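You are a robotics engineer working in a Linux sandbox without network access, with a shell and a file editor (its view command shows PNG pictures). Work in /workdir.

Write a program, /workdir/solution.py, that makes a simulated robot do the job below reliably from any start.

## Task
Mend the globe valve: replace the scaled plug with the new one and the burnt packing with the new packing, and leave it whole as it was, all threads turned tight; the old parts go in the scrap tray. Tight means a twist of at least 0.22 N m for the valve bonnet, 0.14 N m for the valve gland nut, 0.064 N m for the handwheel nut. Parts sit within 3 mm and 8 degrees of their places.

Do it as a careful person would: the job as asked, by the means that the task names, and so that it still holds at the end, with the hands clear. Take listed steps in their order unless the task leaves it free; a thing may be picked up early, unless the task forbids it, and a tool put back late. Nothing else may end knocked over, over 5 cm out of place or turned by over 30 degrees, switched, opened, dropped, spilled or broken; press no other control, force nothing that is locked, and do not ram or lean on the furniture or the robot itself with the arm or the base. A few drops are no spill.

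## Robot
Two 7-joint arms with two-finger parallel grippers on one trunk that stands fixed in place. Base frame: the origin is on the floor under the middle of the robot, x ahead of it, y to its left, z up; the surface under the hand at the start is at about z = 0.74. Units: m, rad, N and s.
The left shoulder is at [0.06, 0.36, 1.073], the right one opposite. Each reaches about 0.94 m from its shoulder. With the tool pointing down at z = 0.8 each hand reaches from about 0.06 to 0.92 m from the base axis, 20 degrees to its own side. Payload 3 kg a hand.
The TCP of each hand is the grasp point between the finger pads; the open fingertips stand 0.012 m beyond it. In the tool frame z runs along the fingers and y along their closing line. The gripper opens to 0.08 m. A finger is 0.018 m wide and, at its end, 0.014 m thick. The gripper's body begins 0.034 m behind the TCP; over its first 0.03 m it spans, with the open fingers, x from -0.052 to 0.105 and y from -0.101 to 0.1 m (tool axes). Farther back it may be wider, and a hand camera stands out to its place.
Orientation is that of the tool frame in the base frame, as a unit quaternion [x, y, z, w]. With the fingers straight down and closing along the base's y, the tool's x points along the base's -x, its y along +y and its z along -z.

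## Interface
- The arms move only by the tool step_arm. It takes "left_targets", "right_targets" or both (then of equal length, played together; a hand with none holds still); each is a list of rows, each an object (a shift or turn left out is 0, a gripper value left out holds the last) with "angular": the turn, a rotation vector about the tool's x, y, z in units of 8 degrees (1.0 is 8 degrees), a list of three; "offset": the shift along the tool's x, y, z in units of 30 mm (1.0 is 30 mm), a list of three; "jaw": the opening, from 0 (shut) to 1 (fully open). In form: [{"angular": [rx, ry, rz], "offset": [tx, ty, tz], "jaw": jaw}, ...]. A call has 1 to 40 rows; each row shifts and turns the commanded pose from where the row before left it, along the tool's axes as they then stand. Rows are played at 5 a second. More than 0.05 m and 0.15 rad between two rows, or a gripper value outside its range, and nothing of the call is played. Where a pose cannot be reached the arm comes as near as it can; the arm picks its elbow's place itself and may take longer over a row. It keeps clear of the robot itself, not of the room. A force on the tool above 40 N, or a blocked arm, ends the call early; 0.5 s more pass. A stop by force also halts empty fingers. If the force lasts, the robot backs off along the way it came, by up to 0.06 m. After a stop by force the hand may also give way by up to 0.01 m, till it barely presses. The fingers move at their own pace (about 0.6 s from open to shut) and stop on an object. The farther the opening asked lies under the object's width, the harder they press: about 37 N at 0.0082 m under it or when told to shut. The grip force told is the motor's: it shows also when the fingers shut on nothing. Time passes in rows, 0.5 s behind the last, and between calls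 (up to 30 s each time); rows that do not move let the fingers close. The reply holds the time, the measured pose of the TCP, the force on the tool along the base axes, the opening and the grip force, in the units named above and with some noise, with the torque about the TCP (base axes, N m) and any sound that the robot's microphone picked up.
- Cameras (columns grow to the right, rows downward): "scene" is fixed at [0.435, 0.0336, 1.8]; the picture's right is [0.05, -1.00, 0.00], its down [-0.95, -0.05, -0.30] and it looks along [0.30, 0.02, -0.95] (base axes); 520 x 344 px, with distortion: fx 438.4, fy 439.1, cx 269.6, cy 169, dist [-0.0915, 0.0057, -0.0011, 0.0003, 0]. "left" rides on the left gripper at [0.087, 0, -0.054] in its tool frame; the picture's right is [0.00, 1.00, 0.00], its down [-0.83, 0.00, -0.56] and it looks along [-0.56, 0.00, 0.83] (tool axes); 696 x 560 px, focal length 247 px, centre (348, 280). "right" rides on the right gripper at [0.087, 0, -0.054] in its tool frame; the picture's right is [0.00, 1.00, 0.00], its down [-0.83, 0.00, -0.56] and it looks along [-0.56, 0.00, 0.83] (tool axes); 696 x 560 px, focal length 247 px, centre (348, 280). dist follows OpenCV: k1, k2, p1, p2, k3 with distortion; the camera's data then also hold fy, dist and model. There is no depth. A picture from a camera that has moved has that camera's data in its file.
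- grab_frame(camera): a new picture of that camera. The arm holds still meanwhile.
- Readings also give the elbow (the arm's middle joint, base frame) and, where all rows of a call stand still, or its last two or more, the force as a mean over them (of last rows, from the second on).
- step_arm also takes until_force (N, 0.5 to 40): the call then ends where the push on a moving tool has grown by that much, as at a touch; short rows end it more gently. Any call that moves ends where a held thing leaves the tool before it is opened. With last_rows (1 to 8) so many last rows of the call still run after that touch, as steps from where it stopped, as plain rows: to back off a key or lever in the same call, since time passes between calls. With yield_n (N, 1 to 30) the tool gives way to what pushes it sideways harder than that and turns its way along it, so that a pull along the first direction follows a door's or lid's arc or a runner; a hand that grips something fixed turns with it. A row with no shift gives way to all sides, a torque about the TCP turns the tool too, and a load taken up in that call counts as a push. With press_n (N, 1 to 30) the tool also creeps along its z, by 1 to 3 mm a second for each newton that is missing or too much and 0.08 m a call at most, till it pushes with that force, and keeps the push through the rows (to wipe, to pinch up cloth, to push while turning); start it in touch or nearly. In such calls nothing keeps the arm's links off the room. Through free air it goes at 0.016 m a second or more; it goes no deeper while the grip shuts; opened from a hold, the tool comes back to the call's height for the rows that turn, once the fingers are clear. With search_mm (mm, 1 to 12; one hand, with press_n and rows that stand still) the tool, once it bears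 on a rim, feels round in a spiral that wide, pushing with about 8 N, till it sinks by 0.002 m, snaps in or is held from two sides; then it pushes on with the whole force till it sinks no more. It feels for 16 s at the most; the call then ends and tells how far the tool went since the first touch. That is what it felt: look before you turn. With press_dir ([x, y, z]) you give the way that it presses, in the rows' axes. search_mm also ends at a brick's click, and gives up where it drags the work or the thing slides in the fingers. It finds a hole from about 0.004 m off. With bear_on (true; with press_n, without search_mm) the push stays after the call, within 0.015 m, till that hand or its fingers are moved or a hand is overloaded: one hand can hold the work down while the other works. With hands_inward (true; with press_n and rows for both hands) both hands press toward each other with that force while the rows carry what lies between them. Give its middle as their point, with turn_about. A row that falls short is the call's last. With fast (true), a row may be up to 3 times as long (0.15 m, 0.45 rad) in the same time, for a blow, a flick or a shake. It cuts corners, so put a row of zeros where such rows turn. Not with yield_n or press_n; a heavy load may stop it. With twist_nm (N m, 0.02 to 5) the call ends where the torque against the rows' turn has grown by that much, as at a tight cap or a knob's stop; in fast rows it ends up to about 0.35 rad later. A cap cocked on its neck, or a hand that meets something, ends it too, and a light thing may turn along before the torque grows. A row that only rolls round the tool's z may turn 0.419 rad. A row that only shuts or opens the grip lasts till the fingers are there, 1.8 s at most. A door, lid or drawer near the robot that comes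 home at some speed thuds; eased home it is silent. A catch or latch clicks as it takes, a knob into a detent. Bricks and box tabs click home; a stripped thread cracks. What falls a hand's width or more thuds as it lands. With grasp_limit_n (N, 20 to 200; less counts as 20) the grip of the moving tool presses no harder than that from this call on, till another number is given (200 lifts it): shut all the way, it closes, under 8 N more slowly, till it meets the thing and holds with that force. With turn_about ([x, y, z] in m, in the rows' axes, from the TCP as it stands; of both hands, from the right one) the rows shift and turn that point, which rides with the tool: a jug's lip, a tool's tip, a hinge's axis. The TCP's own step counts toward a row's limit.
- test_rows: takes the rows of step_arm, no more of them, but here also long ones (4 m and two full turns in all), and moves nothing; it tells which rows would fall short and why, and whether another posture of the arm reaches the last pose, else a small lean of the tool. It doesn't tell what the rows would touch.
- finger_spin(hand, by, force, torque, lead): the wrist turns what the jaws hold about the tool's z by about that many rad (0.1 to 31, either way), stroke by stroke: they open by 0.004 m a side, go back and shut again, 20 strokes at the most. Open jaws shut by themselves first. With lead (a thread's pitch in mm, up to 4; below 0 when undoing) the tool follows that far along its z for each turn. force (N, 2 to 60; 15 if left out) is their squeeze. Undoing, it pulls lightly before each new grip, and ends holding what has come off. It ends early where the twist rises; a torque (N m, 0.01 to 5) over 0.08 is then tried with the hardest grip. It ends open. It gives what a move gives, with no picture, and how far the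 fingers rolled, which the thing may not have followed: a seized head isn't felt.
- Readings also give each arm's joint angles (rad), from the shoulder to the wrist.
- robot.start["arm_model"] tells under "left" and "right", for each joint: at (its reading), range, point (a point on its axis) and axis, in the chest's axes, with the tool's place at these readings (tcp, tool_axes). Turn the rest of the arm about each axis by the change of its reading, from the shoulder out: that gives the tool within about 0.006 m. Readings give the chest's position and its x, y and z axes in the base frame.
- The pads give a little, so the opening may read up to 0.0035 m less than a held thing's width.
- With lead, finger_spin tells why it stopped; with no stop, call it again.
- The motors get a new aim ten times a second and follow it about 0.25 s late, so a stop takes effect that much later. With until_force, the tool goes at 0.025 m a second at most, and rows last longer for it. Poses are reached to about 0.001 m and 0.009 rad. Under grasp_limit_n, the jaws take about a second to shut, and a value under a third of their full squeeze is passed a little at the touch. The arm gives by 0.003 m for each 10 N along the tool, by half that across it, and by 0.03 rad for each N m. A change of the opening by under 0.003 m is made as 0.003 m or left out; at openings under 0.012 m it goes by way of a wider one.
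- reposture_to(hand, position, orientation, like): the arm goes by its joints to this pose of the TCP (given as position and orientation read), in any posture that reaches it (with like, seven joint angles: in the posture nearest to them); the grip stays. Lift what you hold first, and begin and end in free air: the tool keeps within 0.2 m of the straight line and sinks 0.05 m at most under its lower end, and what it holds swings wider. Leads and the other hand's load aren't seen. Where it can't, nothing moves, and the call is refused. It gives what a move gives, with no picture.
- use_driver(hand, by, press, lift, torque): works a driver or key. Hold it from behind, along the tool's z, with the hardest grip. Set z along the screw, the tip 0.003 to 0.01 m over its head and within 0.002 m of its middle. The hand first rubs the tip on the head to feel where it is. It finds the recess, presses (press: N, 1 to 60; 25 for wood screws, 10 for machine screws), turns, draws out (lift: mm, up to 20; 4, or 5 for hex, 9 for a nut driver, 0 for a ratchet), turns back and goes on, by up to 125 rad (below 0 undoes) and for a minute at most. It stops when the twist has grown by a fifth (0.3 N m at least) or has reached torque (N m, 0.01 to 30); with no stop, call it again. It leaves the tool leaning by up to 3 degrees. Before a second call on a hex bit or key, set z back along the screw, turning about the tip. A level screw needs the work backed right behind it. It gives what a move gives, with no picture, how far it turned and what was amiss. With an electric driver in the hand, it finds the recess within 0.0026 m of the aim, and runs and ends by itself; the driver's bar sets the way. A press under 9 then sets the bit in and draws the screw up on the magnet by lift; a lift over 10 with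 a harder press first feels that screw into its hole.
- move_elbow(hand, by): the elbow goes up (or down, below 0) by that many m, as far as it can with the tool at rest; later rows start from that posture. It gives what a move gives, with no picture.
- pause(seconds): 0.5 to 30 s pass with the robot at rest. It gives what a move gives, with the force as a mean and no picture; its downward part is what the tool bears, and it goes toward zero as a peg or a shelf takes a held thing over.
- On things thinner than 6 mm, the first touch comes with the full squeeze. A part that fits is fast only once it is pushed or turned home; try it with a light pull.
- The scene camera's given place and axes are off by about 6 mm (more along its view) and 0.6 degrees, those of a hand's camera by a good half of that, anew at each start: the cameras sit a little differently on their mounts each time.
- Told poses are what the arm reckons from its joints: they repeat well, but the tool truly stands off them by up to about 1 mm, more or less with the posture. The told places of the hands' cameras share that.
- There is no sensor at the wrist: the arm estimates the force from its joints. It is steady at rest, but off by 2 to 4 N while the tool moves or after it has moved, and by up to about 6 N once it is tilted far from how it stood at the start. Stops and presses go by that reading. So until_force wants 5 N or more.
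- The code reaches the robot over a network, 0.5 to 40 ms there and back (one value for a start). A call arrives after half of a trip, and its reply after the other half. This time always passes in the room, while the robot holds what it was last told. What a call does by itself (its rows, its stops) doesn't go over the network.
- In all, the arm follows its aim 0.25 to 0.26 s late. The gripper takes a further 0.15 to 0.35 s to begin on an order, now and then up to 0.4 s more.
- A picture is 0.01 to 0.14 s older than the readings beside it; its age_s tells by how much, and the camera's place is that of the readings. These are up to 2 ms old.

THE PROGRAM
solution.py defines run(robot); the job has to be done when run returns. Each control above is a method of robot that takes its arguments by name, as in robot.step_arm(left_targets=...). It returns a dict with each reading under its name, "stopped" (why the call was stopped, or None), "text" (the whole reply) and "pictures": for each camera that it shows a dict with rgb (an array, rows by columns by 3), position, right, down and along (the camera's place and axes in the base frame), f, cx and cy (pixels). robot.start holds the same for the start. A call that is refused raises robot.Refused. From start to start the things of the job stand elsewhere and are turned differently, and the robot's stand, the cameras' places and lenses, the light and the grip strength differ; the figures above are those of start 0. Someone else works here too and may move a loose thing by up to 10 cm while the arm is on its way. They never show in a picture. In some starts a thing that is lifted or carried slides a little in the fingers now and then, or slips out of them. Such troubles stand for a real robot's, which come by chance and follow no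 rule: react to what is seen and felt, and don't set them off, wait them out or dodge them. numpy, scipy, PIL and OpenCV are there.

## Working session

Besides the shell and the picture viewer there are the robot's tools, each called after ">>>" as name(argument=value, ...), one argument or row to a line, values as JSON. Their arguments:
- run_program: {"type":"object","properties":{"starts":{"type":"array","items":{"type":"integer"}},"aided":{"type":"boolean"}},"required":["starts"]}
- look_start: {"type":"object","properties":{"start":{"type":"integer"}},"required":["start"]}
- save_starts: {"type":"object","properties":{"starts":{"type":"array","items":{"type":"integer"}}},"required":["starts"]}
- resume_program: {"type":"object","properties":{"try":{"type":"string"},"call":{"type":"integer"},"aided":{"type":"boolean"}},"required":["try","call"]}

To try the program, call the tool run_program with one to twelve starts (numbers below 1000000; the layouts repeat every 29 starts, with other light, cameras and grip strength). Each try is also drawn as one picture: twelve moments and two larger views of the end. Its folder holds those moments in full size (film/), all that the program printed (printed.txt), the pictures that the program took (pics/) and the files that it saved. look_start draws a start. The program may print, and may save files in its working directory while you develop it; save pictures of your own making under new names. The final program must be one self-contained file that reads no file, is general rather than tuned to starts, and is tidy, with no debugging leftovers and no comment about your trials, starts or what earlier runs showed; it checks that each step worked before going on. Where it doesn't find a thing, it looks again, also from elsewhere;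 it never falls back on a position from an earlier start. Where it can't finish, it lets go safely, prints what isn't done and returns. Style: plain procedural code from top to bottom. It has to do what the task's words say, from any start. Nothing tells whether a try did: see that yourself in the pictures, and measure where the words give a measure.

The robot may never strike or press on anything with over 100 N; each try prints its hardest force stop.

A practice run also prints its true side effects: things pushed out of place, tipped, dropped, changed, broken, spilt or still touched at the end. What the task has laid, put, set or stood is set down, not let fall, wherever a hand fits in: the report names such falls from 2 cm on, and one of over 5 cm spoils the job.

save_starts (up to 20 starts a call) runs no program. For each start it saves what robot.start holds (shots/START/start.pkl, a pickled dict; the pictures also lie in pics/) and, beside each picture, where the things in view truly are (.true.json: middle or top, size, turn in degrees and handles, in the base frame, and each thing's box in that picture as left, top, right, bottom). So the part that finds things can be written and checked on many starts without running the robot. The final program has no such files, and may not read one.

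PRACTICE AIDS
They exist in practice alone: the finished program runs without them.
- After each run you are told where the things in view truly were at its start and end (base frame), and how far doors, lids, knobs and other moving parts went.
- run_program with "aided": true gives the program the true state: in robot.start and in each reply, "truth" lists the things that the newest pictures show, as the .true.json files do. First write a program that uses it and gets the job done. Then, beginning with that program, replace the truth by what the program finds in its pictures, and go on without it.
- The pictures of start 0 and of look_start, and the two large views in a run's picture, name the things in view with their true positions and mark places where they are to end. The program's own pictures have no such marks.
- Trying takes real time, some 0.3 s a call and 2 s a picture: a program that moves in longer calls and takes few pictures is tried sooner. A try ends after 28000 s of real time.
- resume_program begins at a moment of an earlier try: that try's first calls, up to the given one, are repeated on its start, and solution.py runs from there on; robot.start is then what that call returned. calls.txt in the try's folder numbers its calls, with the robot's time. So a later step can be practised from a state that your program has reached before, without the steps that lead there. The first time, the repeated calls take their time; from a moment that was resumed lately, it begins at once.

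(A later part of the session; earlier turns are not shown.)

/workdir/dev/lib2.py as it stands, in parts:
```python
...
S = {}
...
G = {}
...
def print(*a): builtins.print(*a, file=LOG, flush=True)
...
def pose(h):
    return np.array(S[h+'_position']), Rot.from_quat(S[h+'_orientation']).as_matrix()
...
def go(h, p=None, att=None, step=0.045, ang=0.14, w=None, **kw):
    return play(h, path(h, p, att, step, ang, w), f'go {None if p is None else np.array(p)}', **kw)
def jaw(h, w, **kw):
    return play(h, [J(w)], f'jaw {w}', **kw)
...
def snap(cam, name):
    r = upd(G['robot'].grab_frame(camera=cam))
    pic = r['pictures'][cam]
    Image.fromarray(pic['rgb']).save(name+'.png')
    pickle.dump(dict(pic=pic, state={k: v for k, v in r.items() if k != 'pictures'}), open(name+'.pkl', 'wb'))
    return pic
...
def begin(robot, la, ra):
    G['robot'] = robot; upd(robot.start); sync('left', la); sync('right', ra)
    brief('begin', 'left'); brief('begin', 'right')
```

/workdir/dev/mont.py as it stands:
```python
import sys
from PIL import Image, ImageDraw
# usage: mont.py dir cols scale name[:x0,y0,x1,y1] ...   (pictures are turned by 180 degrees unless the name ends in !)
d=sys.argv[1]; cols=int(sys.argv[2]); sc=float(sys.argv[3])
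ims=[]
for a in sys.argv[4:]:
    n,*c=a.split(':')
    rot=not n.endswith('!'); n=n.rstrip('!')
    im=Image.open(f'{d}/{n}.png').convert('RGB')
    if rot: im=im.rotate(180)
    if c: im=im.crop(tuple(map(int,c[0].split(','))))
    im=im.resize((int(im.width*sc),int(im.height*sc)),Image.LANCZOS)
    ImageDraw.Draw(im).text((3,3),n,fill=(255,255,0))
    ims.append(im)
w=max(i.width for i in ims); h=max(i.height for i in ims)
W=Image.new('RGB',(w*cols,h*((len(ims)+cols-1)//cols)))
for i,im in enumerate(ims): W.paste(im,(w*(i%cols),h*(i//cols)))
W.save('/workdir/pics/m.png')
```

View /workdir/start0/pics/000_scene.png

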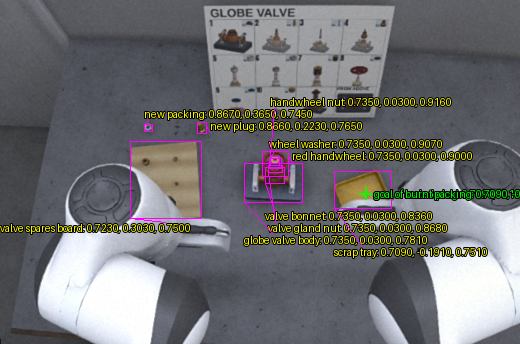

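```bash
cd /workdir; python dev/mont.py runs/003_start1 3 0.8 valve0 valve1 valve2 valve3 board0 board1; cp pics/m.png pics/m1.png;  python dev/mont.py runs/022_start1 3 0.8 a0 a1 a2 a3 a4 a5; cp pics/m.png pics/m2.png
```

```text
(no output)
```

View /workdir/pics/m1.png

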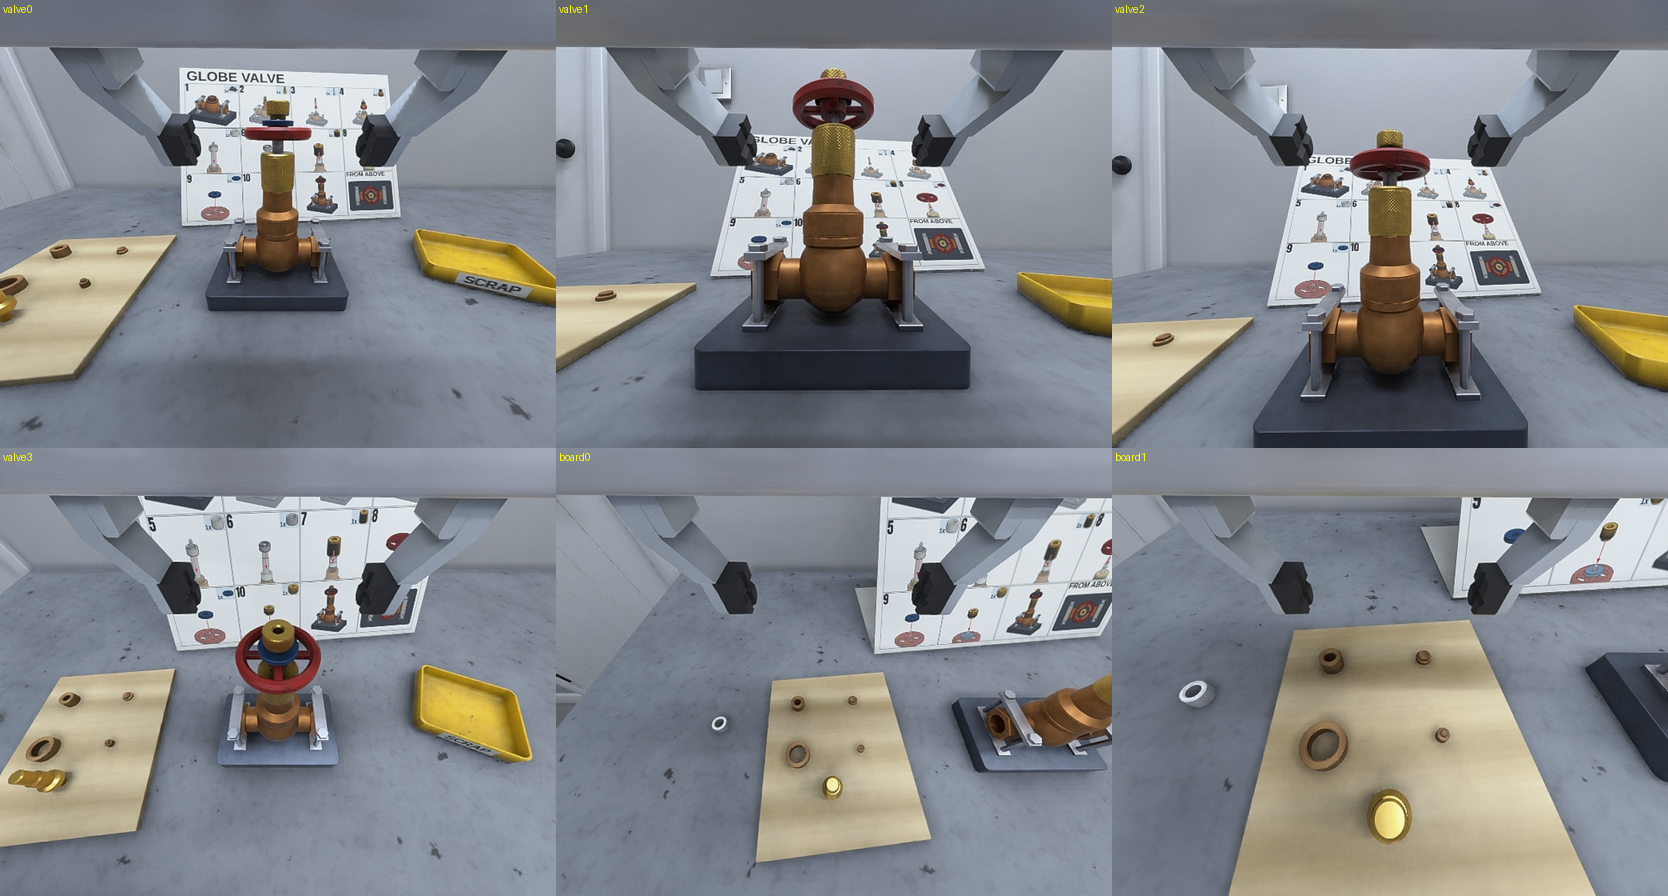

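View /workdir/pics/m2.png

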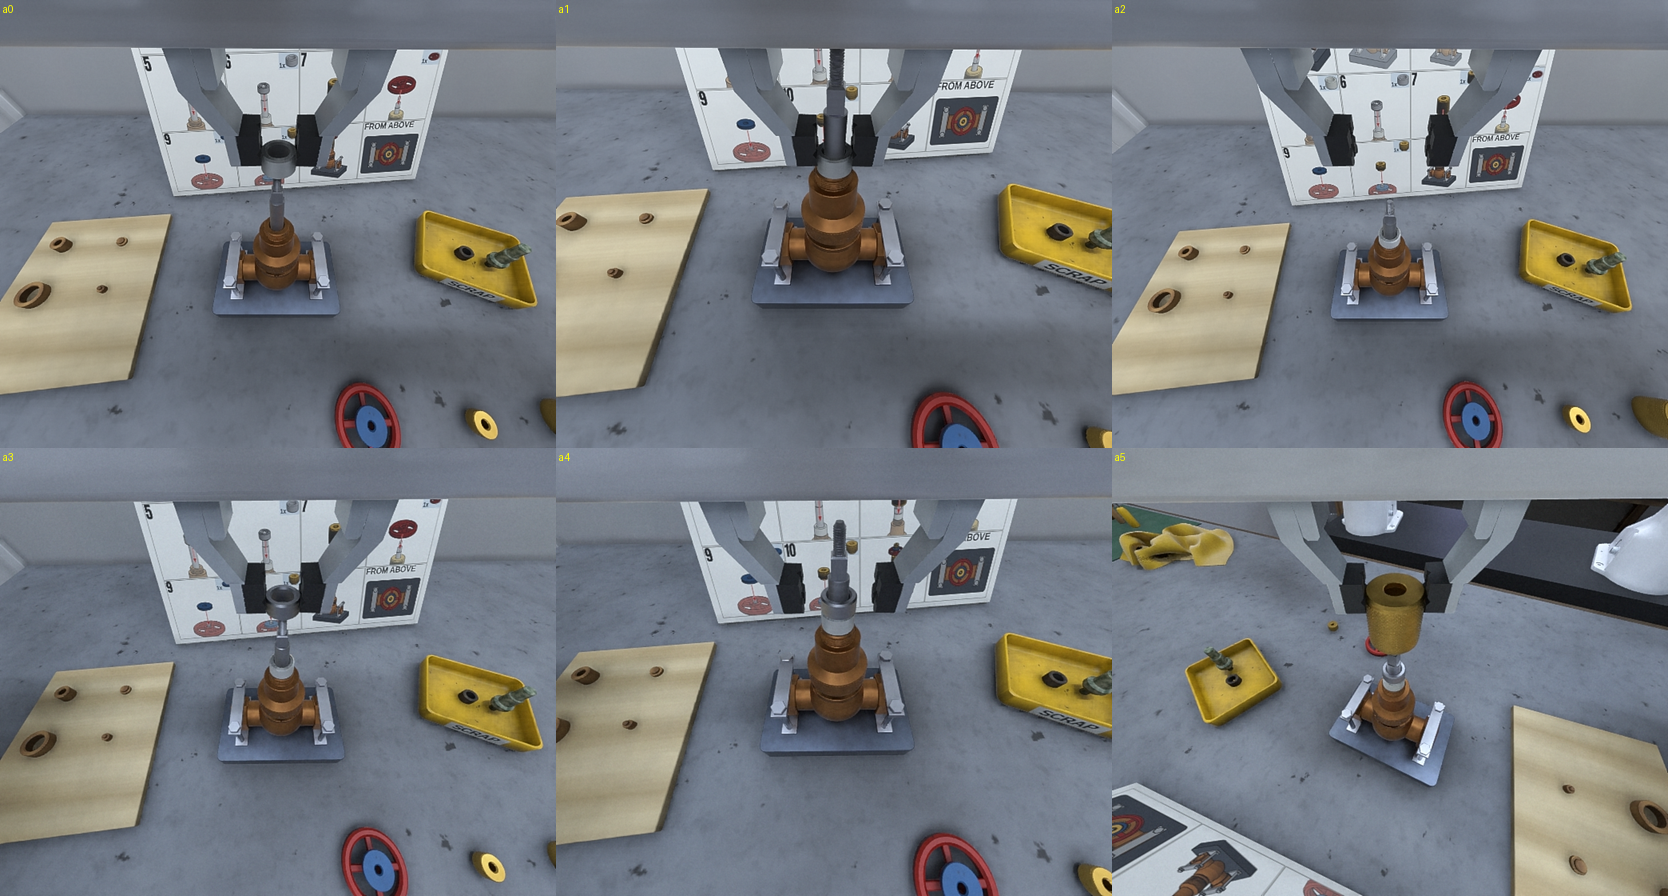

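```bash
cd /workdir; for k in 007 008 009 010 011 012 013 014 015 016 017 019 020 021 022 023 024 025; do echo "=== $k"; head -c 0 /dev/null; sed -n '/^def run/,$p' runs/${k}_start1/solution.py | cut -c1-170 | grep -v "snap(\|T1(" | head -42; done | head -330
```

```text
=== 007
def run(robot):
    upd(robot.start)
    x, y = 0.635, -0.02
    h = 'right'
    R = down(-80, 84)
    W = np.array([x, y, 0.898])
    repost(robot, 'left', W - 0.08*R[:, 2] + [0, 0, 0.06], R, [0.15, 0.75, 0.21, 1.81, 1.83, 1.16, -2.69])
    goto(robot, 'left', W - 0.08*R[:, 2], R)
    goto(robot, 'left', W - 0.003*R[:, 2], R, step=0.01, until_force=8)
    print(S['left_joint angles'])
    hold(robot, 'left', 0.0)
    goto(robot, h, *camlook([x, y, 0.86], 20, 15, 0.28))
    goto(robot, h, [x-0.03, y-0.08, 1.02], down(), jaw=0.4)
    goto(robot, h, [x, y, 0.97], down(), jaw=0.4)
    goto(robot, h, [x, y, 0.924], down(), step=0.01)
    hold(robot, h, 0.0)
    for i in range(4):
        r = spin(robot, h, by=-6.3, force=30, lead=-1.0, torque=0.3)
        brief('left', 'left')
        if S[h+'_finger_force'] > 5: break
=== 008
def run(robot):
    upd(robot.start)
    print(robot.start.keys())
    x, y = 0.635, -0.02
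    h = 'right'
    for i in range(4):
        r = spin(robot, h, by=-6.3, force=20, lead=-0.8, torque=0.3)
        if S[h+'_finger_force'] > 5: break
    p, R = pose(h)
    goto(robot, h, p+[0, 0, 0.03], step=0.005)
=== 009
def run(robot):
    upd(robot.start)
    x, y = 0.635, -0.02
    h = 'right'
    goto(robot, h, [0.52, -0.2, 0.99], down())
    goto(robot, h, [0.50, -0.2, 0.77], down())
    goto(robot, h, [0.50, -0.2, 0.752], down(), step=0.003, until_force=5)
    hold(robot, h, 0.03)
    hold(robot, 'left', 0.08)
    p, R = pose('left')
    goto(robot, 'left', p-0.06*R[:, 2])
    goto(robot, 'left', *camlook([x, y, 0.87], -80, 0, 0.23))
    goto(robot, h, [0.52, -0.15, 0.97], down(), jaw=0.9)
    goto(robot, h, [x, y, 0.95], down())
    goto(robot, h, [x, y, 0.908], down(), step=0.01)
    hold(robot, h, 0.0)
    goto(robot, h, [x, y, 0.945], down(), step=0.005, until_force=15)
    goto(robot, h, [0.50, -0.1, 0.95], down())
    goto(robot, h, [0.50, -0.1, 0.77], down())
    goto(robot, h, [0.50, -0.1, 0.748], down(), step=0.003, until_force=5)
    hold(robot, h, 0.07)
    goto(robot, h, [0.52, -0.1, 0.97], down(), jaw=0.55)
    goto(robot, h, [x, y, 0.94], down())
    goto(robot, h, [x, y, 0.90], down(), step=0.01)
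    goto(robot, h, [x, y, 0.865], down(), step=0.002, until_force=6)
    goto(robot, h, [x, y, 0.886], down())
    print(S['right_joint angles'])
    act(robot, h, roll(1.2), 'pre')
    for i in range(7):
        try:
            act(robot, h, [J(0)], 'shut')
            act(robot, h, roll(-5.2, -0.001), 'turn', fast=True)
            z0 = pose(h)[0][2]
            act(robot, h, [{'offset': [0, 0, -0.001/0.03]}]*4, 'pull')
            if pose(h)[0][2]-z0 > 0.0033 and abs(S['right_contact_force'][2]) < 3.5: break
            act(robot, h, [{'offset': [0, 0, 0.004/0.03]}, J(0.04)] + roll(5.2), 'back', fast=True)
        except robot.Refused as e:
            print('refused', e); return
    p, R = pose(h)
    goto(robot, h, [p[0], p[1], 0.96], step=0.005, until_force=10)
=== 010
def run(robot):
    begin(robot, (-80, 84, 0), (248, 0, 0))
    x, y = 0.635, -0.02
    h = 'right'
    go(h, [x, y, 1.0])
    go(h, None, (0, 0, 0), ang=0.41, fast=True)
    go(h, [0.50, -0.2, 0.99])
    go(h, [0.50, -0.2, 0.77])
    for i in range(3): play(h, [{}], 'still')
    for i in range(4): go(h, AIM[h][0]+[0.0003, 0, 0])
    go(h, [0.50, -0.2, 0.77])
    go(h, [0.50, -0.2, 0.752], step=0.003, until_force=5)
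    jaw(h, 0.03)
    jaw('left', 0.08)
    p, R = pose('left')
    go('left', p-0.06*R[:, 2])
    go('left', *camlook([x, y, 0.87], -80, 0, 0.23))
    go(h, [0.52, -0.15, 0.97], w=0.072)
    go(h, [x, y, 0.95])
    go(h, [x, y, 0.908], step=0.01)
    jaw(h, 0.0)
    go(h, [x, y, 0.945], step=0.005, until_force=15)
    go(h, [0.50, -0.1, 0.95])
    go(h, [0.50, -0.1, 0.77])
    go(h, [0.50, -0.1, 0.748], step=0.003, until_force=5)
    jaw(h, 0.07)
    go(h, [0.52, -0.1, 0.97])
    go(h, [x, y, 0.94], w=0.044)
    go(h, [x, y, 0.89], step=0.01)
    go(h, [x, y, 0.868], step=0.002, until_force=6)
    go(h, [x, y, 0.887], (-70, 0, 0), ang=0.41, fast=True)
    for i in range(7):
        jaw(h, 0)
        go(h, AIM[h][0]+[0, 0, 0.001], (230, 0, 0), ang=0.44, fast=True)
        z0 = pose(h)[0][2]; p = AIM[h][0]
        go(h, p+[0, 0, 0.004], step=0.002)
        if pose(h)[0][2]-z0 > 0.0033 and abs(S['right_contact_force'][2]) < 3.5: break
        play(h, path(h, p)+[J(0.04)]+path(h, None, (-70, 0, 0), ang=0.44), 'back', fast=True)
    go(h, [x, y, 0.96], step=0.005, until_force=10)
=== 011
def run(robot):
    begin(robot, (-80, 56, 0), (230, 0, 0))
    x, y = 0.635, -0.02
    h = 'right'
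    go(h, None, (0, 0, 0), ang=0.44, fast=True)
    go(h, [0.50, -0.28, 0.96], step=0.06, fast=True)
    go(h, [0.50, -0.28, 0.785], step=0.06, fast=True)
    go(h, [0.50, -0.28, 0.77], step=0.003, until_force=5)
    jaw(h, 0.045)
    go(h, [0.50, -0.28, 0.95], step=0.06, fast=True)
    go(h, [x, y, 0.94], w=0.032, step=0.06, fast=True)
    go(h, [x, y, 0.8845], step=0.015)
    jaw(h, 0)
    go(h, [x, y, 0.94], step=0.005, until_force=15)
    go(h, [0.43, -0.2, 0.94], step=0.06, fast=True)
    go(h, [0.43, -0.2, 0.765], step=0.06, fast=True)
    go(h, [0.43, -0.2, 0.75], step=0.003, until_force=5)
    jaw(h, 0.035)
    go(h, [0.5, -0.1, 0.95], step=0.06, fast=True)
    go(h, None, (0, 0, -180), ang=0.44, fast=True)
    go(h, [x-0.04, y-0.015, 0.93], (20, 38, -180))
    go(h, [x-0.03, y-0.011, 0.8755])
    z = frame((20, 38, -180))[:, 2]
    P = np.array([x, y, 0.8735]) - 0.003*z
    go(h, P, step=0.01, until_force=8)
    print(S['right_joint angles'])
    jaw(h, 0)
    go(h, P+[0, 0, 0.065], step=0.005, until_force=25)
    go(h, [0.661, -0.273, 0.93], (10, 30, -180))
    go(h, [0.661, -0.273, 0.785], (10, 38, -180))
    go(h, [0.661, -0.273, 0.755], step=0.003, until_force=5)
    jaw(h, 0.03)
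    go(h, [0.6, -0.2, 0.9], w=0.045)
    go(h, [x-0.05, y-0.018, 0.87], (20, 38, -180))
    go('left', *camlook([x, y, 0.87], -80, 0, 0.40))
    B = np.array([x, y, 0.843])
    def at(az): return B - 0.005*frame((az, 38, -180))[:, 2]
    go(h, at(20), step=0.01, until_force=8)
    def orbit(a1, dz=0, ang=10):
        nonlocal B
        a0 = AIM[h][2][0]; n = int(np.ceil(abs(a1-a0)/ang)); rows = []
        for i in range(1, n+1):
=== 012
def run(robot):
    begin(robot, (-80, 56, 0), (55, 38, -180))
    h = 'right'
    B = np.array([0.635, -0.0195, 0.8445])
    def at(az): return B - 0.005*frame((az, 38, -180))[:, 2]
    def orbit(a1, dz=0, ang=10):
        nonlocal B
        a0 = AIM[h][2][0]; n = int(np.ceil(abs(a1-a0)/ang)); rows = []
        for i in range(1, n+1):
            B = B+[0, 0, dz/n]
            a = a0+(a1-a0)*i/n
            rows += path(h, at(a), (a, 38, -180), ang=0.44)
        return rows
    for i in range(16):
        play(h, orbit(-60, ang=20), 'back', fast=True); print(S['right_joint angles'])
        jaw(h, 0)
        play(h, orbit(60, 0.0005, ang=15), 'turn', fast=True); print(S['right_joint angles'])
        z0 = S['right_position'][2]
        go(h, at(60)+[0, 0, 0.004], step=0.002)
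        dz = S['right_position'][2]-z0
        print('PULL', i, dz)
        if dz > 0.0028: break
        go(h, at(60), step=0.004, w=0.04)
=== 013
def run(robot):
    begin(robot, (-80, 56, 0), (60, 38, -180))
    h = 'right'
    B = np.array([0.631, -0.020, 0.849])
    def at(az): return B - 0.005*frame((az, 38, -180))[:, 2]
    def orbit(a1, dz=0, ang=10):
        nonlocal B
        a0 = AIM[h][2][0]; n = int(np.ceil(abs(a1-a0)/ang)); rows = []
        for i in range(1, n+1):
            B = B+[0, 0, dz/n]
            a = a0+(a1-a0)*i/n
            rows += path(h, at(a), (a, 38, -180), ang=0.44)
        return rows
    play(h, orbit(-60, ang=20), 'back', fast=True); print(at(-60))
    jaw(h, 0)
    play(h, orbit(20, 0.0005, ang=15), 'turn', fast=True); print(at(20))
    go(h, at(20)+[0, 0, 0.02], step=0.004, until_force=15)
    go(h, at(20)+[0, 0, 0.06], step=0.005, until_force=15)
    go(h, at(20)+[0, 0, 0.11], step=0.005, until_force=15)
=== 014
def run(robot):
    begin(robot, (-80, 56, 0), (20, 38, -180))
    h = 'right'
    x, y = 0.631, -0.020
    go(h, [0.43, -0.10, 0.96], (20, 38, -180))
    go(h, [0.43, -0.10, 0.785], (20, 38, -180))
    go(h, [0.43, -0.10, 0.765], step=0.003, until_force=5)
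    jaw(h, 0.05)
    go(h, [0.45, -0.10, 0.98])
    go(h, [x, y, 0.96], (0, 0, -180), w=0.03)
    go('left', *camlook([x, y, 0.85], -80, 10, 0.26))
    go(h, [x, y, 0.889], step=0.01, until_force=8)
    jaw(h, 0)
    go(h, [x, y, 0.93], step=0.005, until_force=25)
=== 015
def run(robot):
    begin(robot, (-80, 56, 0), (20, 38, -180))
    h = 'right'
    x, y = 0.631, -0.020
    go(h, [0.47, 0.0, 0.96], (-35, 38, -180))
    go(h, [0.47, 0.0, 0.785])
    go(h, [0.47, 0.0, 0.765], step=0.003, until_force=5)
    jaw(h, 0.05)
    go(h, [0.47, 0.0, 0.98])
    go(h, [x, y, 0.96], (0, 0, -180), w=0.03)
    go('left', *camlook([x, y, 0.85], -80, 10, 0.26))
    go(h, [x, y, 0.889], step=0.01, until_force=8)
    jaw(h, 0)
    go(h, [x, y, 0.93], step=0.005, until_force=25)
=== 016
def run(robot):
    begin(robot, (-80, 46, 0), (0, 0, -180))
    h = 'right'
    x, y = 0.631, -0.020
    go(h, [0.55, -0.08, 0.95], (0, 0, -90), ang=0.44, fast=True)
    go(h, [0.40, -0.12, 0.93], (0, 0, 0), ang=0.44, fast=True)
    go(h, [0.40, -0.12, 0.815])
    go(h, [0.40, -0.12, 0.80], step=0.003, until_force=5)
    jaw(h, 0.04)
    go(h, [0.40, -0.12, 0.93])
    go(h, [x, y, 0.93], w=0.03)
    go(h, [x, y, 0.86])
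    go(h, [x, y, 0.836], step=0.01, until_force=8)
    jaw(h, 0)
    go(h, [x, y, 0.89], step=0.005, until_force=25)
    go(h, [0.65, -0.30, 0.89])
    go(h, [0.65, -0.30, 0.805])
    go(h, [0.65, -0.30, 0.785], step=0.003, until_force=5)
    jaw(h, 0.04)
    go(h, [0.65, -0.30, 0.92])
    go(h, *camlook([x, y, 0.82], 80, 30, 0.28))
    h = 'left'
    go(h, [0.574, 0.22, 0.90], (0, 0, 0), w=0.04)
    go(h, [0.574, 0.22, 0.82])
    go(h, [0.574, 0.22, 0.797], step=0.01, until_force=8)
    jaw(h, 0)
    go(h, [0.574, 0.22, 0.90])
    go(h, [x, y, 0.90])
    go(h, [x, y, 0.875])
    go(h, [x, y, 0.830], step=0.003, until_force=6)
=== 017
def run(robot):
    begin(robot, (0, 0, 0), (80, 26, 0))
    x, y = 0.631, -0.020
    h = 'left'
    jaw(h, 0.03)
    go(h, [x, y, 0.93])
    go(h, *camlook([x, y, 0.85], -80, 10, 0.33))
    h = 'right'
    go(h, [0.40, -0.12, 0.93], (0, 0, 0), w=0.035)
    go(h, [0.40, -0.12, 0.805], step=0.02)
    jaw(h, 0)
    go(h, [0.40, -0.12, 0.93])
    go(h, [0.55, -0.08, 0.95], (0, 0, -90), ang=0.44, fast=True)
    go(h, [x, y, 0.93], (0, 0, -180), ang=0.44, fast=True)
    go(h, [x, y, 0.91])
    go(h, [x, y, 0.884], step=0.003, until_force=6)
    jaw(h, 0.035)
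    go(h, [x, y, 0.96])
    go(h, [0.47, 0.0, 0.96], (-35, 38, -180), w=0.05)
    go(h, [0.47, 0.0, 0.776], step=0.03)
    jaw(h, 0)
    go(h, [0.47, 0.0, 0.965])
    B = np.array([x, y, 0.96])
    def at(az): return B - 0.005*frame((az, 38, -180))[:, 2]
    go(h, at(50), (50, 38, -180))
    B[2] = 0.842
    go(h, at(50), step=0.005, until_force=6)
=== 019
def run(robot):
    begin(robot, (-80, 46, 0), (50, 38, -180))
    h = 'right'
    B = np.array([0.631, -0.020, 0.850])
    def at(az): return B - 0.005*frame((az, 38, -180))[:, 2]
    def orbit(a1, dz=0, ang=10):
        nonlocal B
        a0 = AIM[h][2][0]; n = int(np.ceil(abs(a1-a0)/ang)); rows = []
        for i in range(1, n+1):
            B = B+[0, 0, dz/n]
            a = a0+(a1-a0)*i/n
            rows += path(h, at(a), (a, 38, -180), ang=0.44)
        return rows
    for i in range(12):
        r = play(h, orbit(-55, -0.00045, ang=15), 'turn', fast=True, twist_nm=0.35)
        if r['stopped']: break
        play(h, [J(0.04)]+orbit(55, ang=22)+[J(0)], 'back', fast=True)
=== 020
def run(robot):
    begin(robot, (-80, 46, 0), (55, 38, -180))
    h = 'right'
    B = np.array([0.630, -0.0215, 0.8445])
    def at(az): return B - 0.004*frame((az, 38, -180))[:, 2]
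    def orbit(a1, dz=0, ang=10):
        nonlocal B
        a0 = AIM[h][2][0]; n = int(np.ceil(abs(a1-a0)/ang)); rows = []
        for i in range(1, n+1):
            B = B+[0, 0, dz/n]
            a = a0+(a1-a0)*i/n
            rows += path(h, at(a), (a, 38, -180), ang=0.44)
        return rows
    jaw(h, 0.04); sync(h); go(h, at(55)); jaw(h, 0)
    for i in range(7):
        r = play(h, orbit(-55, -0.00045, ang=7), 'turn', twist_nm=0.15)
        if r['stopped']:
            z = frame(AIM[h][2])[:, 2]; R = pose(h)[1]
            AIM[h][2][0] = np.degrees(np.arctan2(R[1, 2], R[0, 2]))
            print('az', AIM[h][2][0])
            r = upd(robot.pause(seconds=0.5)); brief('pause', h, r)
            jaw(h, 0.04)
```

```bash
cd /workdir; cat dev/lib2.py > solution.py; cat >> solution.py <<'E'
K = {}
def see(cam, name):
    snap(cam, name)
    for t in S.get('truth', []):
        if 'centre' in t:
            o = K.get(t['name'])
            if o is not None and t['name'] != G.get('held') and np.linalg.norm(np.array(o['centre'])-t['centre']) > 0.003:
                print('@@ MOVED', t['name'], o['centre'], t['centre'], o['yaw'], t['yaw'], t['tilt'])
            K[t['name']] = t
def inhand(h, n, tag):
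    see(h, f'{G["k"]}_{tag}')
    p, R = pose(h); t = K[n]
    seen = any(x['name'] == n for x in S['truth'])
    print('@@', f"{S['time']:.1f}", n, tag, seen, (R.T@(np.array(t['centre'])-p)*1000).round(0), t['tilt'], t['yaw'], S[h+'_opening'], S[h+'_finger_force'])
def run(robot):
    begin(robot, (0, 0, 0), (0, 0, 0))
    for t in S['truth']:
        if 'centre' in t: K[t['name']] = t
    h = 'left'
    V = np.array(K['red handwheel']['centre'])
    G['k'] = 0
    try:
      for n in ['new plug', 'new packing']*3:
        G['k'] += 1; G['held'] = None
        if n not in K: continue
        c = np.array(K[n]['centre'])
        if np.hypot(c[0]-0.06, c[1]-0.36) > 0.79 or 10 < K[n]['tilt'] < 170: print('@@ skip', n); continue
        go(h, [c[0], c[1], 0.96], w=0.045, step=0.07, fast=True)
        for i in range(3):
            c = np.array(K[n]['centre'])
            go(h, [c[0], c[1], 0.84], step=0.06, fast=True)
            see(h, f'{G["k"]}_pre')
            if np.linalg.norm(c-K[n]['centre']) < 0.002: break
            go(h, [c[0], c[1], 0.96])
            c = np.array(K[n]['centre']); go(h, [c[0], c[1], 0.96])
        z = c[2]+(0.023 if 'plug' in n else 0.0115)
        go(h, [c[0], c[1], z+0.01], step=0.03); go(h, [c[0], c[1], z], step=0.01)
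        jaw(h, 0); G['held'] = n
        inhand(h, n, 'a')
        go(h, [c[0], c[1], 0.96]); inhand(h, n, 'b')
        D = V+[-0.2+0.02*G['k']/2, 0.10 if 'plug' in n else 0.22, 0]
        go(h, [0.45, 0.3, 0.96]); inhand(h, n, 'c')
        go(h, [D[0], D[1], 0.96]); inhand(h, n, 'd')
        if S[h+'_opening'] < 0.005: jaw(h, 0.045); continue
        zt = 0.74+(0.048 if 'plug' in n else 0.017)
        go(h, [D[0], D[1], zt+0.015]); inhand(h, n, 'e')
        go(h, [D[0], D[1], zt-0.003], step=0.004, until_force=6)
        jaw(h, 0.045)
        go(h, [D[0], D[1], 0.96], step=0.07, fast=True); see(h, 'x')
    except Fail as e: print('@@ FAIL', e)
E
```

```text
(no output)
```

>>> run_program(
  starts=[31,33,34,35,36,38,42,44],
  aided=true,
)

```text
start 31: the program ran to its end; ended at 114 s after 114 calls; force stops 0; side effects: none; picture: runs/027_start31/film.png
truly, at the start (base frame, m): new plug middle [0.761, 0.09, 0.765], turned -78.0 degrees; new packing middle [0.726, 0.356, 0.754], turned 167.0 degrees; red handwheel middle [0.635, 0.03, 0.9], turned -90.0 degrees; wheel washer middle [0.635, 0.03, 0.907], turned -90.0 degrees; valve bonnet middle [0.635, 0.03, 0.836], turned -90.0 degrees; valve gland nut middle [0.635, 0.03, 0.868], turned -90.0 degrees; handwheel nut middle [0.635, 0.03, 0.916], turned -90.0 degrees; globe scrap top [0.659, -0.199, 0.744], turned -100.0 degrees; scrap tray middle [0.659, -0.199, 0.751], turned -100.0 degrees; valve spares board middle [0.644, 0.311, 0.75], turned -74.0 degrees; globe valve body middle [0.635, 0.03, 0.781], turned -90.0 degrees
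truly, at the end (base frame, m): new plug middle [0.486, 0.13, 0.765], turned -77.0 degrees; new packing middle [0.495, 0.25, 0.745], turned 168.0 degrees; valve spindle middle [0.635, 0.03, 0.87], turned -90.0 degrees; red handwheel middle [0.635, 0.03, 0.9], turned -90.0 degrees; wheel washer middle [0.635, 0.03, 0.907], turned -90.0 degrees; valve bonnet middle [0.635, 0.03, 0.836], turned -90.0 degrees; valve gland nut middle [0.635, 0.03, 0.868], turned -90.0 degrees; handwheel nut middle [0.635, 0.03, 0.916], turned -90.0 degrees; globe scrap top [0.659, -0.199, 0.744], turned -100.0 degrees; valve spares board middle [0.644, 0.311, 0.75], turned -74.0 degrees; globe valve body middle [0.635, 0.03, 0.781], turned -90.0 degrees; scrap tray middle [0.659, -0.199, 0.751], turned -100.0 degrees

start 33: the program ran to its end; ended at 105 s after 114 calls; force stops 0; side effects: none; picture: runs/027_start33/film.png
truly, at the start (base frame, m): new plug middle [0.821, 0.319, 0.765], turned 92.0 degrees; new packing middle [0.576, 0.137, 0.745], turned 3.0 degrees; red handwheel middle [0.685, 0.03, 0.9], turned -90.0 degrees; wheel washer middle [0.685, 0.03, 0.907], turned -90.0 degrees; valve bonnet middle [0.685, 0.03, 0.836], turned -90.0 degrees; valve gland nut middle [0.685, 0.03, 0.868], turned -90.0 degrees; handwheel nut middle [0.685, 0.03, 0.916], turned -90.0 degrees; globe scrap top [0.716, -0.218, 0.744], turned -74.0 degrees; valve spares board middle [0.661, 0.311, 0.75], turned -102.0 degrees; scrap tray middle [0.716, -0.218, 0.751], turned -74.0 degrees; globe valve body middle [0.685, 0.03, 0.781], turned -90.0 degrees
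truly, at the end (base frame, m): new plug middle [0.535, 0.131, 0.765], turned 91.0 degrees; new packing middle [0.543, 0.235, 0.749], turned -47.0 degrees; valve spindle middle [0.685, 0.03, 0.87], turned -90.0 degrees; red handwheel middle [0.685, 0.03, 0.9], turned -90.0 degrees; wheel washer middle [0.685, 0.03, 0.907], turned -90.0 degrees; valve bonnet middle [0.685, 0.03, 0.836], turned -90.0 degrees; valve gland nut middle [0.685, 0.03, 0.868], turned -90.0 degrees; handwheel nut middle [0.685, 0.03, 0.916], turned -90.0 degrees; globe scrap top [0.716, -0.218, 0.744], turned -74.0 degrees; valve spares board middle [0.661, 0.311, 0.75], turned -102.0 degrees; globe valve body middle [0.685, 0.03, 0.781], turned -90.0 degrees; scrap tray middle [0.716, -0.218, 0.751], turned -74.0 degrees

start 34: the program ran to its end; ended at 108 s after 114 calls; force stops 0; side effects: none; picture: runs/027_start34/film.png
truly, at the start (base frame, m): new plug middle [0.723, 0.392, 0.774], turned 55.0 degrees; new packing middle [0.696, 0.257, 0.754], turned -51.0 degrees; red handwheel middle [0.635, 0.03, 0.9], turned -90.0 degrees; wheel washer middle [0.635, 0.03, 0.907], turned -90.0 degrees; valve bonnet middle [0.635, 0.03, 0.836], turned -90.0 degrees; valve gland nut middle [0.635, 0.03, 0.868], turned -90.0 degrees; handwheel nut middle [0.635, 0.03, 0.916], turned -90.0 degrees; globe scrap top [0.615, -0.176, 0.744], turned -71.0 degrees; scrap tray middle [0.615, -0.176, 0.751], turned -71.0 degrees; valve spares board middle [0.659, 0.304, 0.75], turned -80.0 degrees
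truly, at the end (base frame, m): new plug middle [0.485, 0.13, 0.765], turned 55.0 degrees; new packing middle [0.495, 0.25, 0.745], turned -57.0 degrees; valve spindle middle [0.635, 0.03, 0.87], turned -90.0 degrees; red handwheel middle [0.635, 0.03, 0.9], turned -90.0 degrees; wheel washer middle [0.635, 0.03, 0.907], turned -90.0 degrees; valve bonnet middle [0.635, 0.03, 0.836], turned -90.0 degrees; valve gland nut middle [0.635, 0.03, 0.868], turned -90.0 degrees; handwheel nut middle [0.635, 0.03, 0.916], turned -90.0 degrees; globe scrap top [0.615, -0.176, 0.744], turned -71.0 degrees; valve spares board middle [0.659, 0.304, 0.75], turned -80.0 degrees; globe valve body middle [0.635, 0.03, 0.781], turned -90.0 degrees; scrap tray middle [0.615, -0.176, 0.751], turned -71.0 degrees

start 35: the program ran to its end; ended at 105 s after 114 calls; force stops 0; side effects: none; picture: runs/027_start35/film.png
truly, at the start (base frame, m): new plug middle [0.68, 0.356, 0.774], turned 134.0 degrees; new packing middle [0.791, 0.272, 0.745], turned -124.0 degrees; red handwheel middle [0.635, 0.03, 0.9], turned -90.0 degrees; wheel washer middle [0.635, 0.03, 0.907], turned -90.0 degrees; valve bonnet middle [0.635, 0.03, 0.836], turned -90.0 degrees; valve gland nut middle [0.635, 0.03, 0.868], turned -90.0 degrees; handwheel nut middle [0.635, 0.03, 0.916], turned -90.0 degrees; globe scrap top [0.668, -0.178, 0.744], turned -69.0 degrees; scrap tray middle [0.668, -0.178, 0.751], turned -69.0 degrees; valve spares board middle [0.641, 0.28, 0.75], turned -96.0 degrees
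truly, at the end (base frame, m): new plug middle [0.485, 0.129, 0.765], turned 134.0 degrees; new packing middle [0.495, 0.25, 0.745], turned -123.0 degrees; valve spindle middle [0.635, 0.03, 0.87], turned -90.0 degrees; red handwheel middle [0.635, 0.03, 0.9], turned -90.0 degrees; wheel washer middle [0.635, 0.03, 0.907], turned -90.0 degrees; valve bonnet middle [0.635, 0.03, 0.836], turned -90.0 degrees; valve gland nut middle [0.635, 0.03, 0.868], turned -90.0 degrees; handwheel nut middle [0.635, 0.03, 0.916], turned -90.0 degrees; globe scrap top [0.668, -0.178, 0.744], turned -69.0 degrees; valve spares board middle [0.641, 0.28, 0.75], turned -96.0 degrees; globe valve body middle [0.635, 0.03, 0.781], turned -90.0 degrees; scrap tray middle [0.668, -0.178, 0.751], turned -69.0 degrees

start 36: the program ran to its end; ended at 110 s after 114 calls; force stops 0; side effects: none; picture: runs/027_start36/film.png
truly, at the start (base frame, m): new plug middle [0.574, 0.202, 0.774], turned -107.0 degrees; new packing middle [0.755, 0.268, 0.745], turned 64.0 degrees; valve spindle middle [0.635, -0.02, 0.87], turned -90.0 degrees; red handwheel middle [0.635, -0.02, 0.9], turned -90.0 degrees; wheel washer middle [0.635, -0.02, 0.907], turned -90.0 degrees; valve bonnet middle [0.635, -0.02, 0.836], turned -90.0 degrees; valve gland nut middle [0.635, -0.02, 0.868], turned -90.0 degrees; handwheel nut middle [0.635, -0.02, 0.916], turned -90.0 degrees; globe scrap top [0.608, -0.223, 0.744], turned -89.0 degrees; scrap tray middle [0.608, -0.223, 0.751], turned -89.0 degrees; valve spares board middle [0.613, 0.218, 0.75], turned -92.0 degrees; globe valve body middle [0.635, -0.02, 0.781], turned -90.0 degrees
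truly, at the end (base frame, m): new plug middle [0.485, 0.08, 0.765], turned -108.0 degrees; new packing middle [0.495, 0.201, 0.745], turned 63.0 degrees; valve spindle middle [0.635, -0.02, 0.87], turned -90.0 degrees; red handwheel middle [0.635, -0.02, 0.9], turned -90.0 degrees; wheel washer middle [0.635, -0.02, 0.907], turned -90.0 degrees; valve bonnet middle [0.635, -0.02, 0.836], turned -90.0 degrees; valve gland nut middle [0.635, -0.02, 0.868], turned -90.0 degrees; handwheel nut middle [0.635, -0.02, 0.916], turned -90.0 degrees; globe scrap top [0.608, -0.223, 0.744], turned -89.0 degrees; valve spares board middle [0.613, 0.218, 0.75], turned -92.0 degrees; globe valve body middle [0.635, -0.02, 0.781], turned -90.0 degrees; scrap tray middle [0.608, -0.223, 0.751], turned -89.0 degrees

start 38: the program ran to its end; ended at 115 s after 114 calls; force stops 0; side effects: none; picture: runs/027_start38/film.png
truly, at the start (base frame, m): new plug middle [0.637, 0.198, 0.774], turned -159.0 degrees; new packing middle [0.583, 0.041, 0.745], turned -4.0 degrees; red handwheel middle [0.685, -0.07, 0.9], turned -90.0 degrees; wheel washer middle [0.685, -0.07, 0.907], turned -90.0 degrees; valve bonnet middle [0.685, -0.07, 0.836], turned -90.0 degrees; valve gland nut middle [0.685, -0.07, 0.868], turned -90.0 degrees; handwheel nut middle [0.685, -0.07, 0.916], turned -90.0 degrees; globe scrap top [0.716, -0.301, 0.744], turned -94.0 degrees; valve spares board middle [0.69, 0.188, 0.75], turned -88.0 degrees
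truly, at the end (base frame, m): new plug middle [0.536, 0.03, 0.765], turned -159.0 degrees; new packing middle [0.545, 0.151, 0.745], turned -3.0 degrees; valve spindle middle [0.685, -0.07, 0.87], turned -90.0 degrees; red handwheel middle [0.685, -0.07, 0.9], turned -90.0 degrees; wheel washer middle [0.685, -0.07, 0.907], turned -90.0 degrees; valve bonnet middle [0.685, -0.07, 0.836], turned -90.0 degrees; valve gland nut middle [0.685, -0.07, 0.868], turned -90.0 degrees; handwheel nut middle [0.685, -0.07, 0.916], turned -90.0 degrees; globe scrap top [0.716, -0.301, 0.744], turned -94.0 degrees; valve spares board middle [0.69, 0.188, 0.75], turned -88.0 degrees; globe valve body middle [0.685, -0.07, 0.781], turned -90.0 degrees

start 42: the program ran to its end; ended at 113 s after 114 calls; force stops 1, the hardest at 40 N; side effects: none; picture: runs/027_start42/film.png
truly, at the start (base frame, m): new plug middle [0.72, 0.233, 0.774], turned -163.0 degrees; new packing middle [0.586, 0.223, 0.754], turned 32.0 degrees; red handwheel middle [0.635, -0.02, 0.9], turned -90.0 degrees; wheel washer middle [0.635, -0.02, 0.907], turned -90.0 degrees; valve bonnet middle [0.635, -0.02, 0.836], turned -90.0 degrees; valve gland nut middle [0.635, -0.02, 0.868], turned -90.0 degrees; handwheel nut middle [0.635, -0.02, 0.916], turned -90.0 degrees; globe scrap top [0.618, -0.271, 0.744], turned -80.0 degrees; scrap tray middle [0.618, -0.271, 0.751], turned -80.0 degrees; valve spares board middle [0.634, 0.237, 0.75], turned -85.0 degrees
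truly, at the end (base frame, m): new plug middle [0.485, 0.081, 0.765], turned -162.0 degrees; new packing middle [0.495, 0.2, 0.745], turned 31.0 degrees; valve spindle middle [0.635, -0.02, 0.87], turned -90.0 degrees; red handwheel middle [0.635, -0.02, 0.9], turned -90.0 degrees; wheel washer middle [0.635, -0.02, 0.907], turned -90.0 degrees; valve bonnet middle [0.635, -0.02, 0.836], turned -90.0 degrees; valve gland nut middle [0.635, -0.02, 0.868], turned -90.0 degrees; handwheel nut middle [0.635, -0.02, 0.916], turned -90.0 degrees; globe scrap top [0.618, -0.271, 0.744], turned -80.0 degrees; valve spares board middle [0.634, 0.237, 0.75], turned -85.0 degrees; globe valve body middle [0.635, -0.02, 0.781], turned -90.0 degrees; scrap tray middle [0.618, -0.271, 0.751], turned -80.0 degrees

start 44: the program ran to its end; ended at 114 s after 114 calls; force stops 0; side effects: none; picture: runs/027_start44/film.png
truly, at the start (base frame, m): new plug middle [0.686, 0.215, 0.774], turned -44.0 degrees; new packing middle [0.734, 0.066, 0.745], turned 39.0 degrees; red handwheel middle [0.635, -0.02, 0.9], turned -90.0 degrees; wheel washer middle [0.635, -0.02, 0.907], turned -90.0 degrees; valve bonnet middle [0.635, -0.02, 0.836], turned -90.0 degrees; valve gland nut middle [0.635, -0.02, 0.868], turned -90.0 degrees; handwheel nut middle [0.635, -0.02, 0.916], turned -90.0 degrees; globe scrap top [0.621, -0.259, 0.744], turned -86.0 degrees; scrap tray middle [0.621, -0.259, 0.751], turned -86.0 degrees; globe valve body middle [0.635, -0.02, 0.781], turned -90.0 degrees
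truly, at the end (base frame, m): new plug middle [0.486, 0.081, 0.765], turned -45.0 degrees; new packing middle [0.496, 0.2, 0.745], turned 38.0 degrees; valve spindle middle [0.635, -0.02, 0.87], turned -90.0 degrees; red handwheel middle [0.635, -0.02, 0.9], turned -90.0 degrees; wheel washer middle [0.635, -0.02, 0.907], turned -90.0 degrees; valve bonnet middle [0.635, -0.02, 0.836], turned -90.0 degrees; valve gland nut middle [0.635, -0.02, 0.868], turned -90.0 degrees; handwheel nut middle [0.635, -0.02, 0.916], turned -90.0 degrees; globe scrap top [0.621, -0.259, 0.744], turned -86.0 degrees; valve spares board middle [0.651, 0.237, 0.75], turned -94.0 degrees; globe valve body middle [0.635, -0.02, 0.781], turned -90.0 degrees; scrap tray middle [0.621, -0.259, 0.751], turned -86.0 degrees
```

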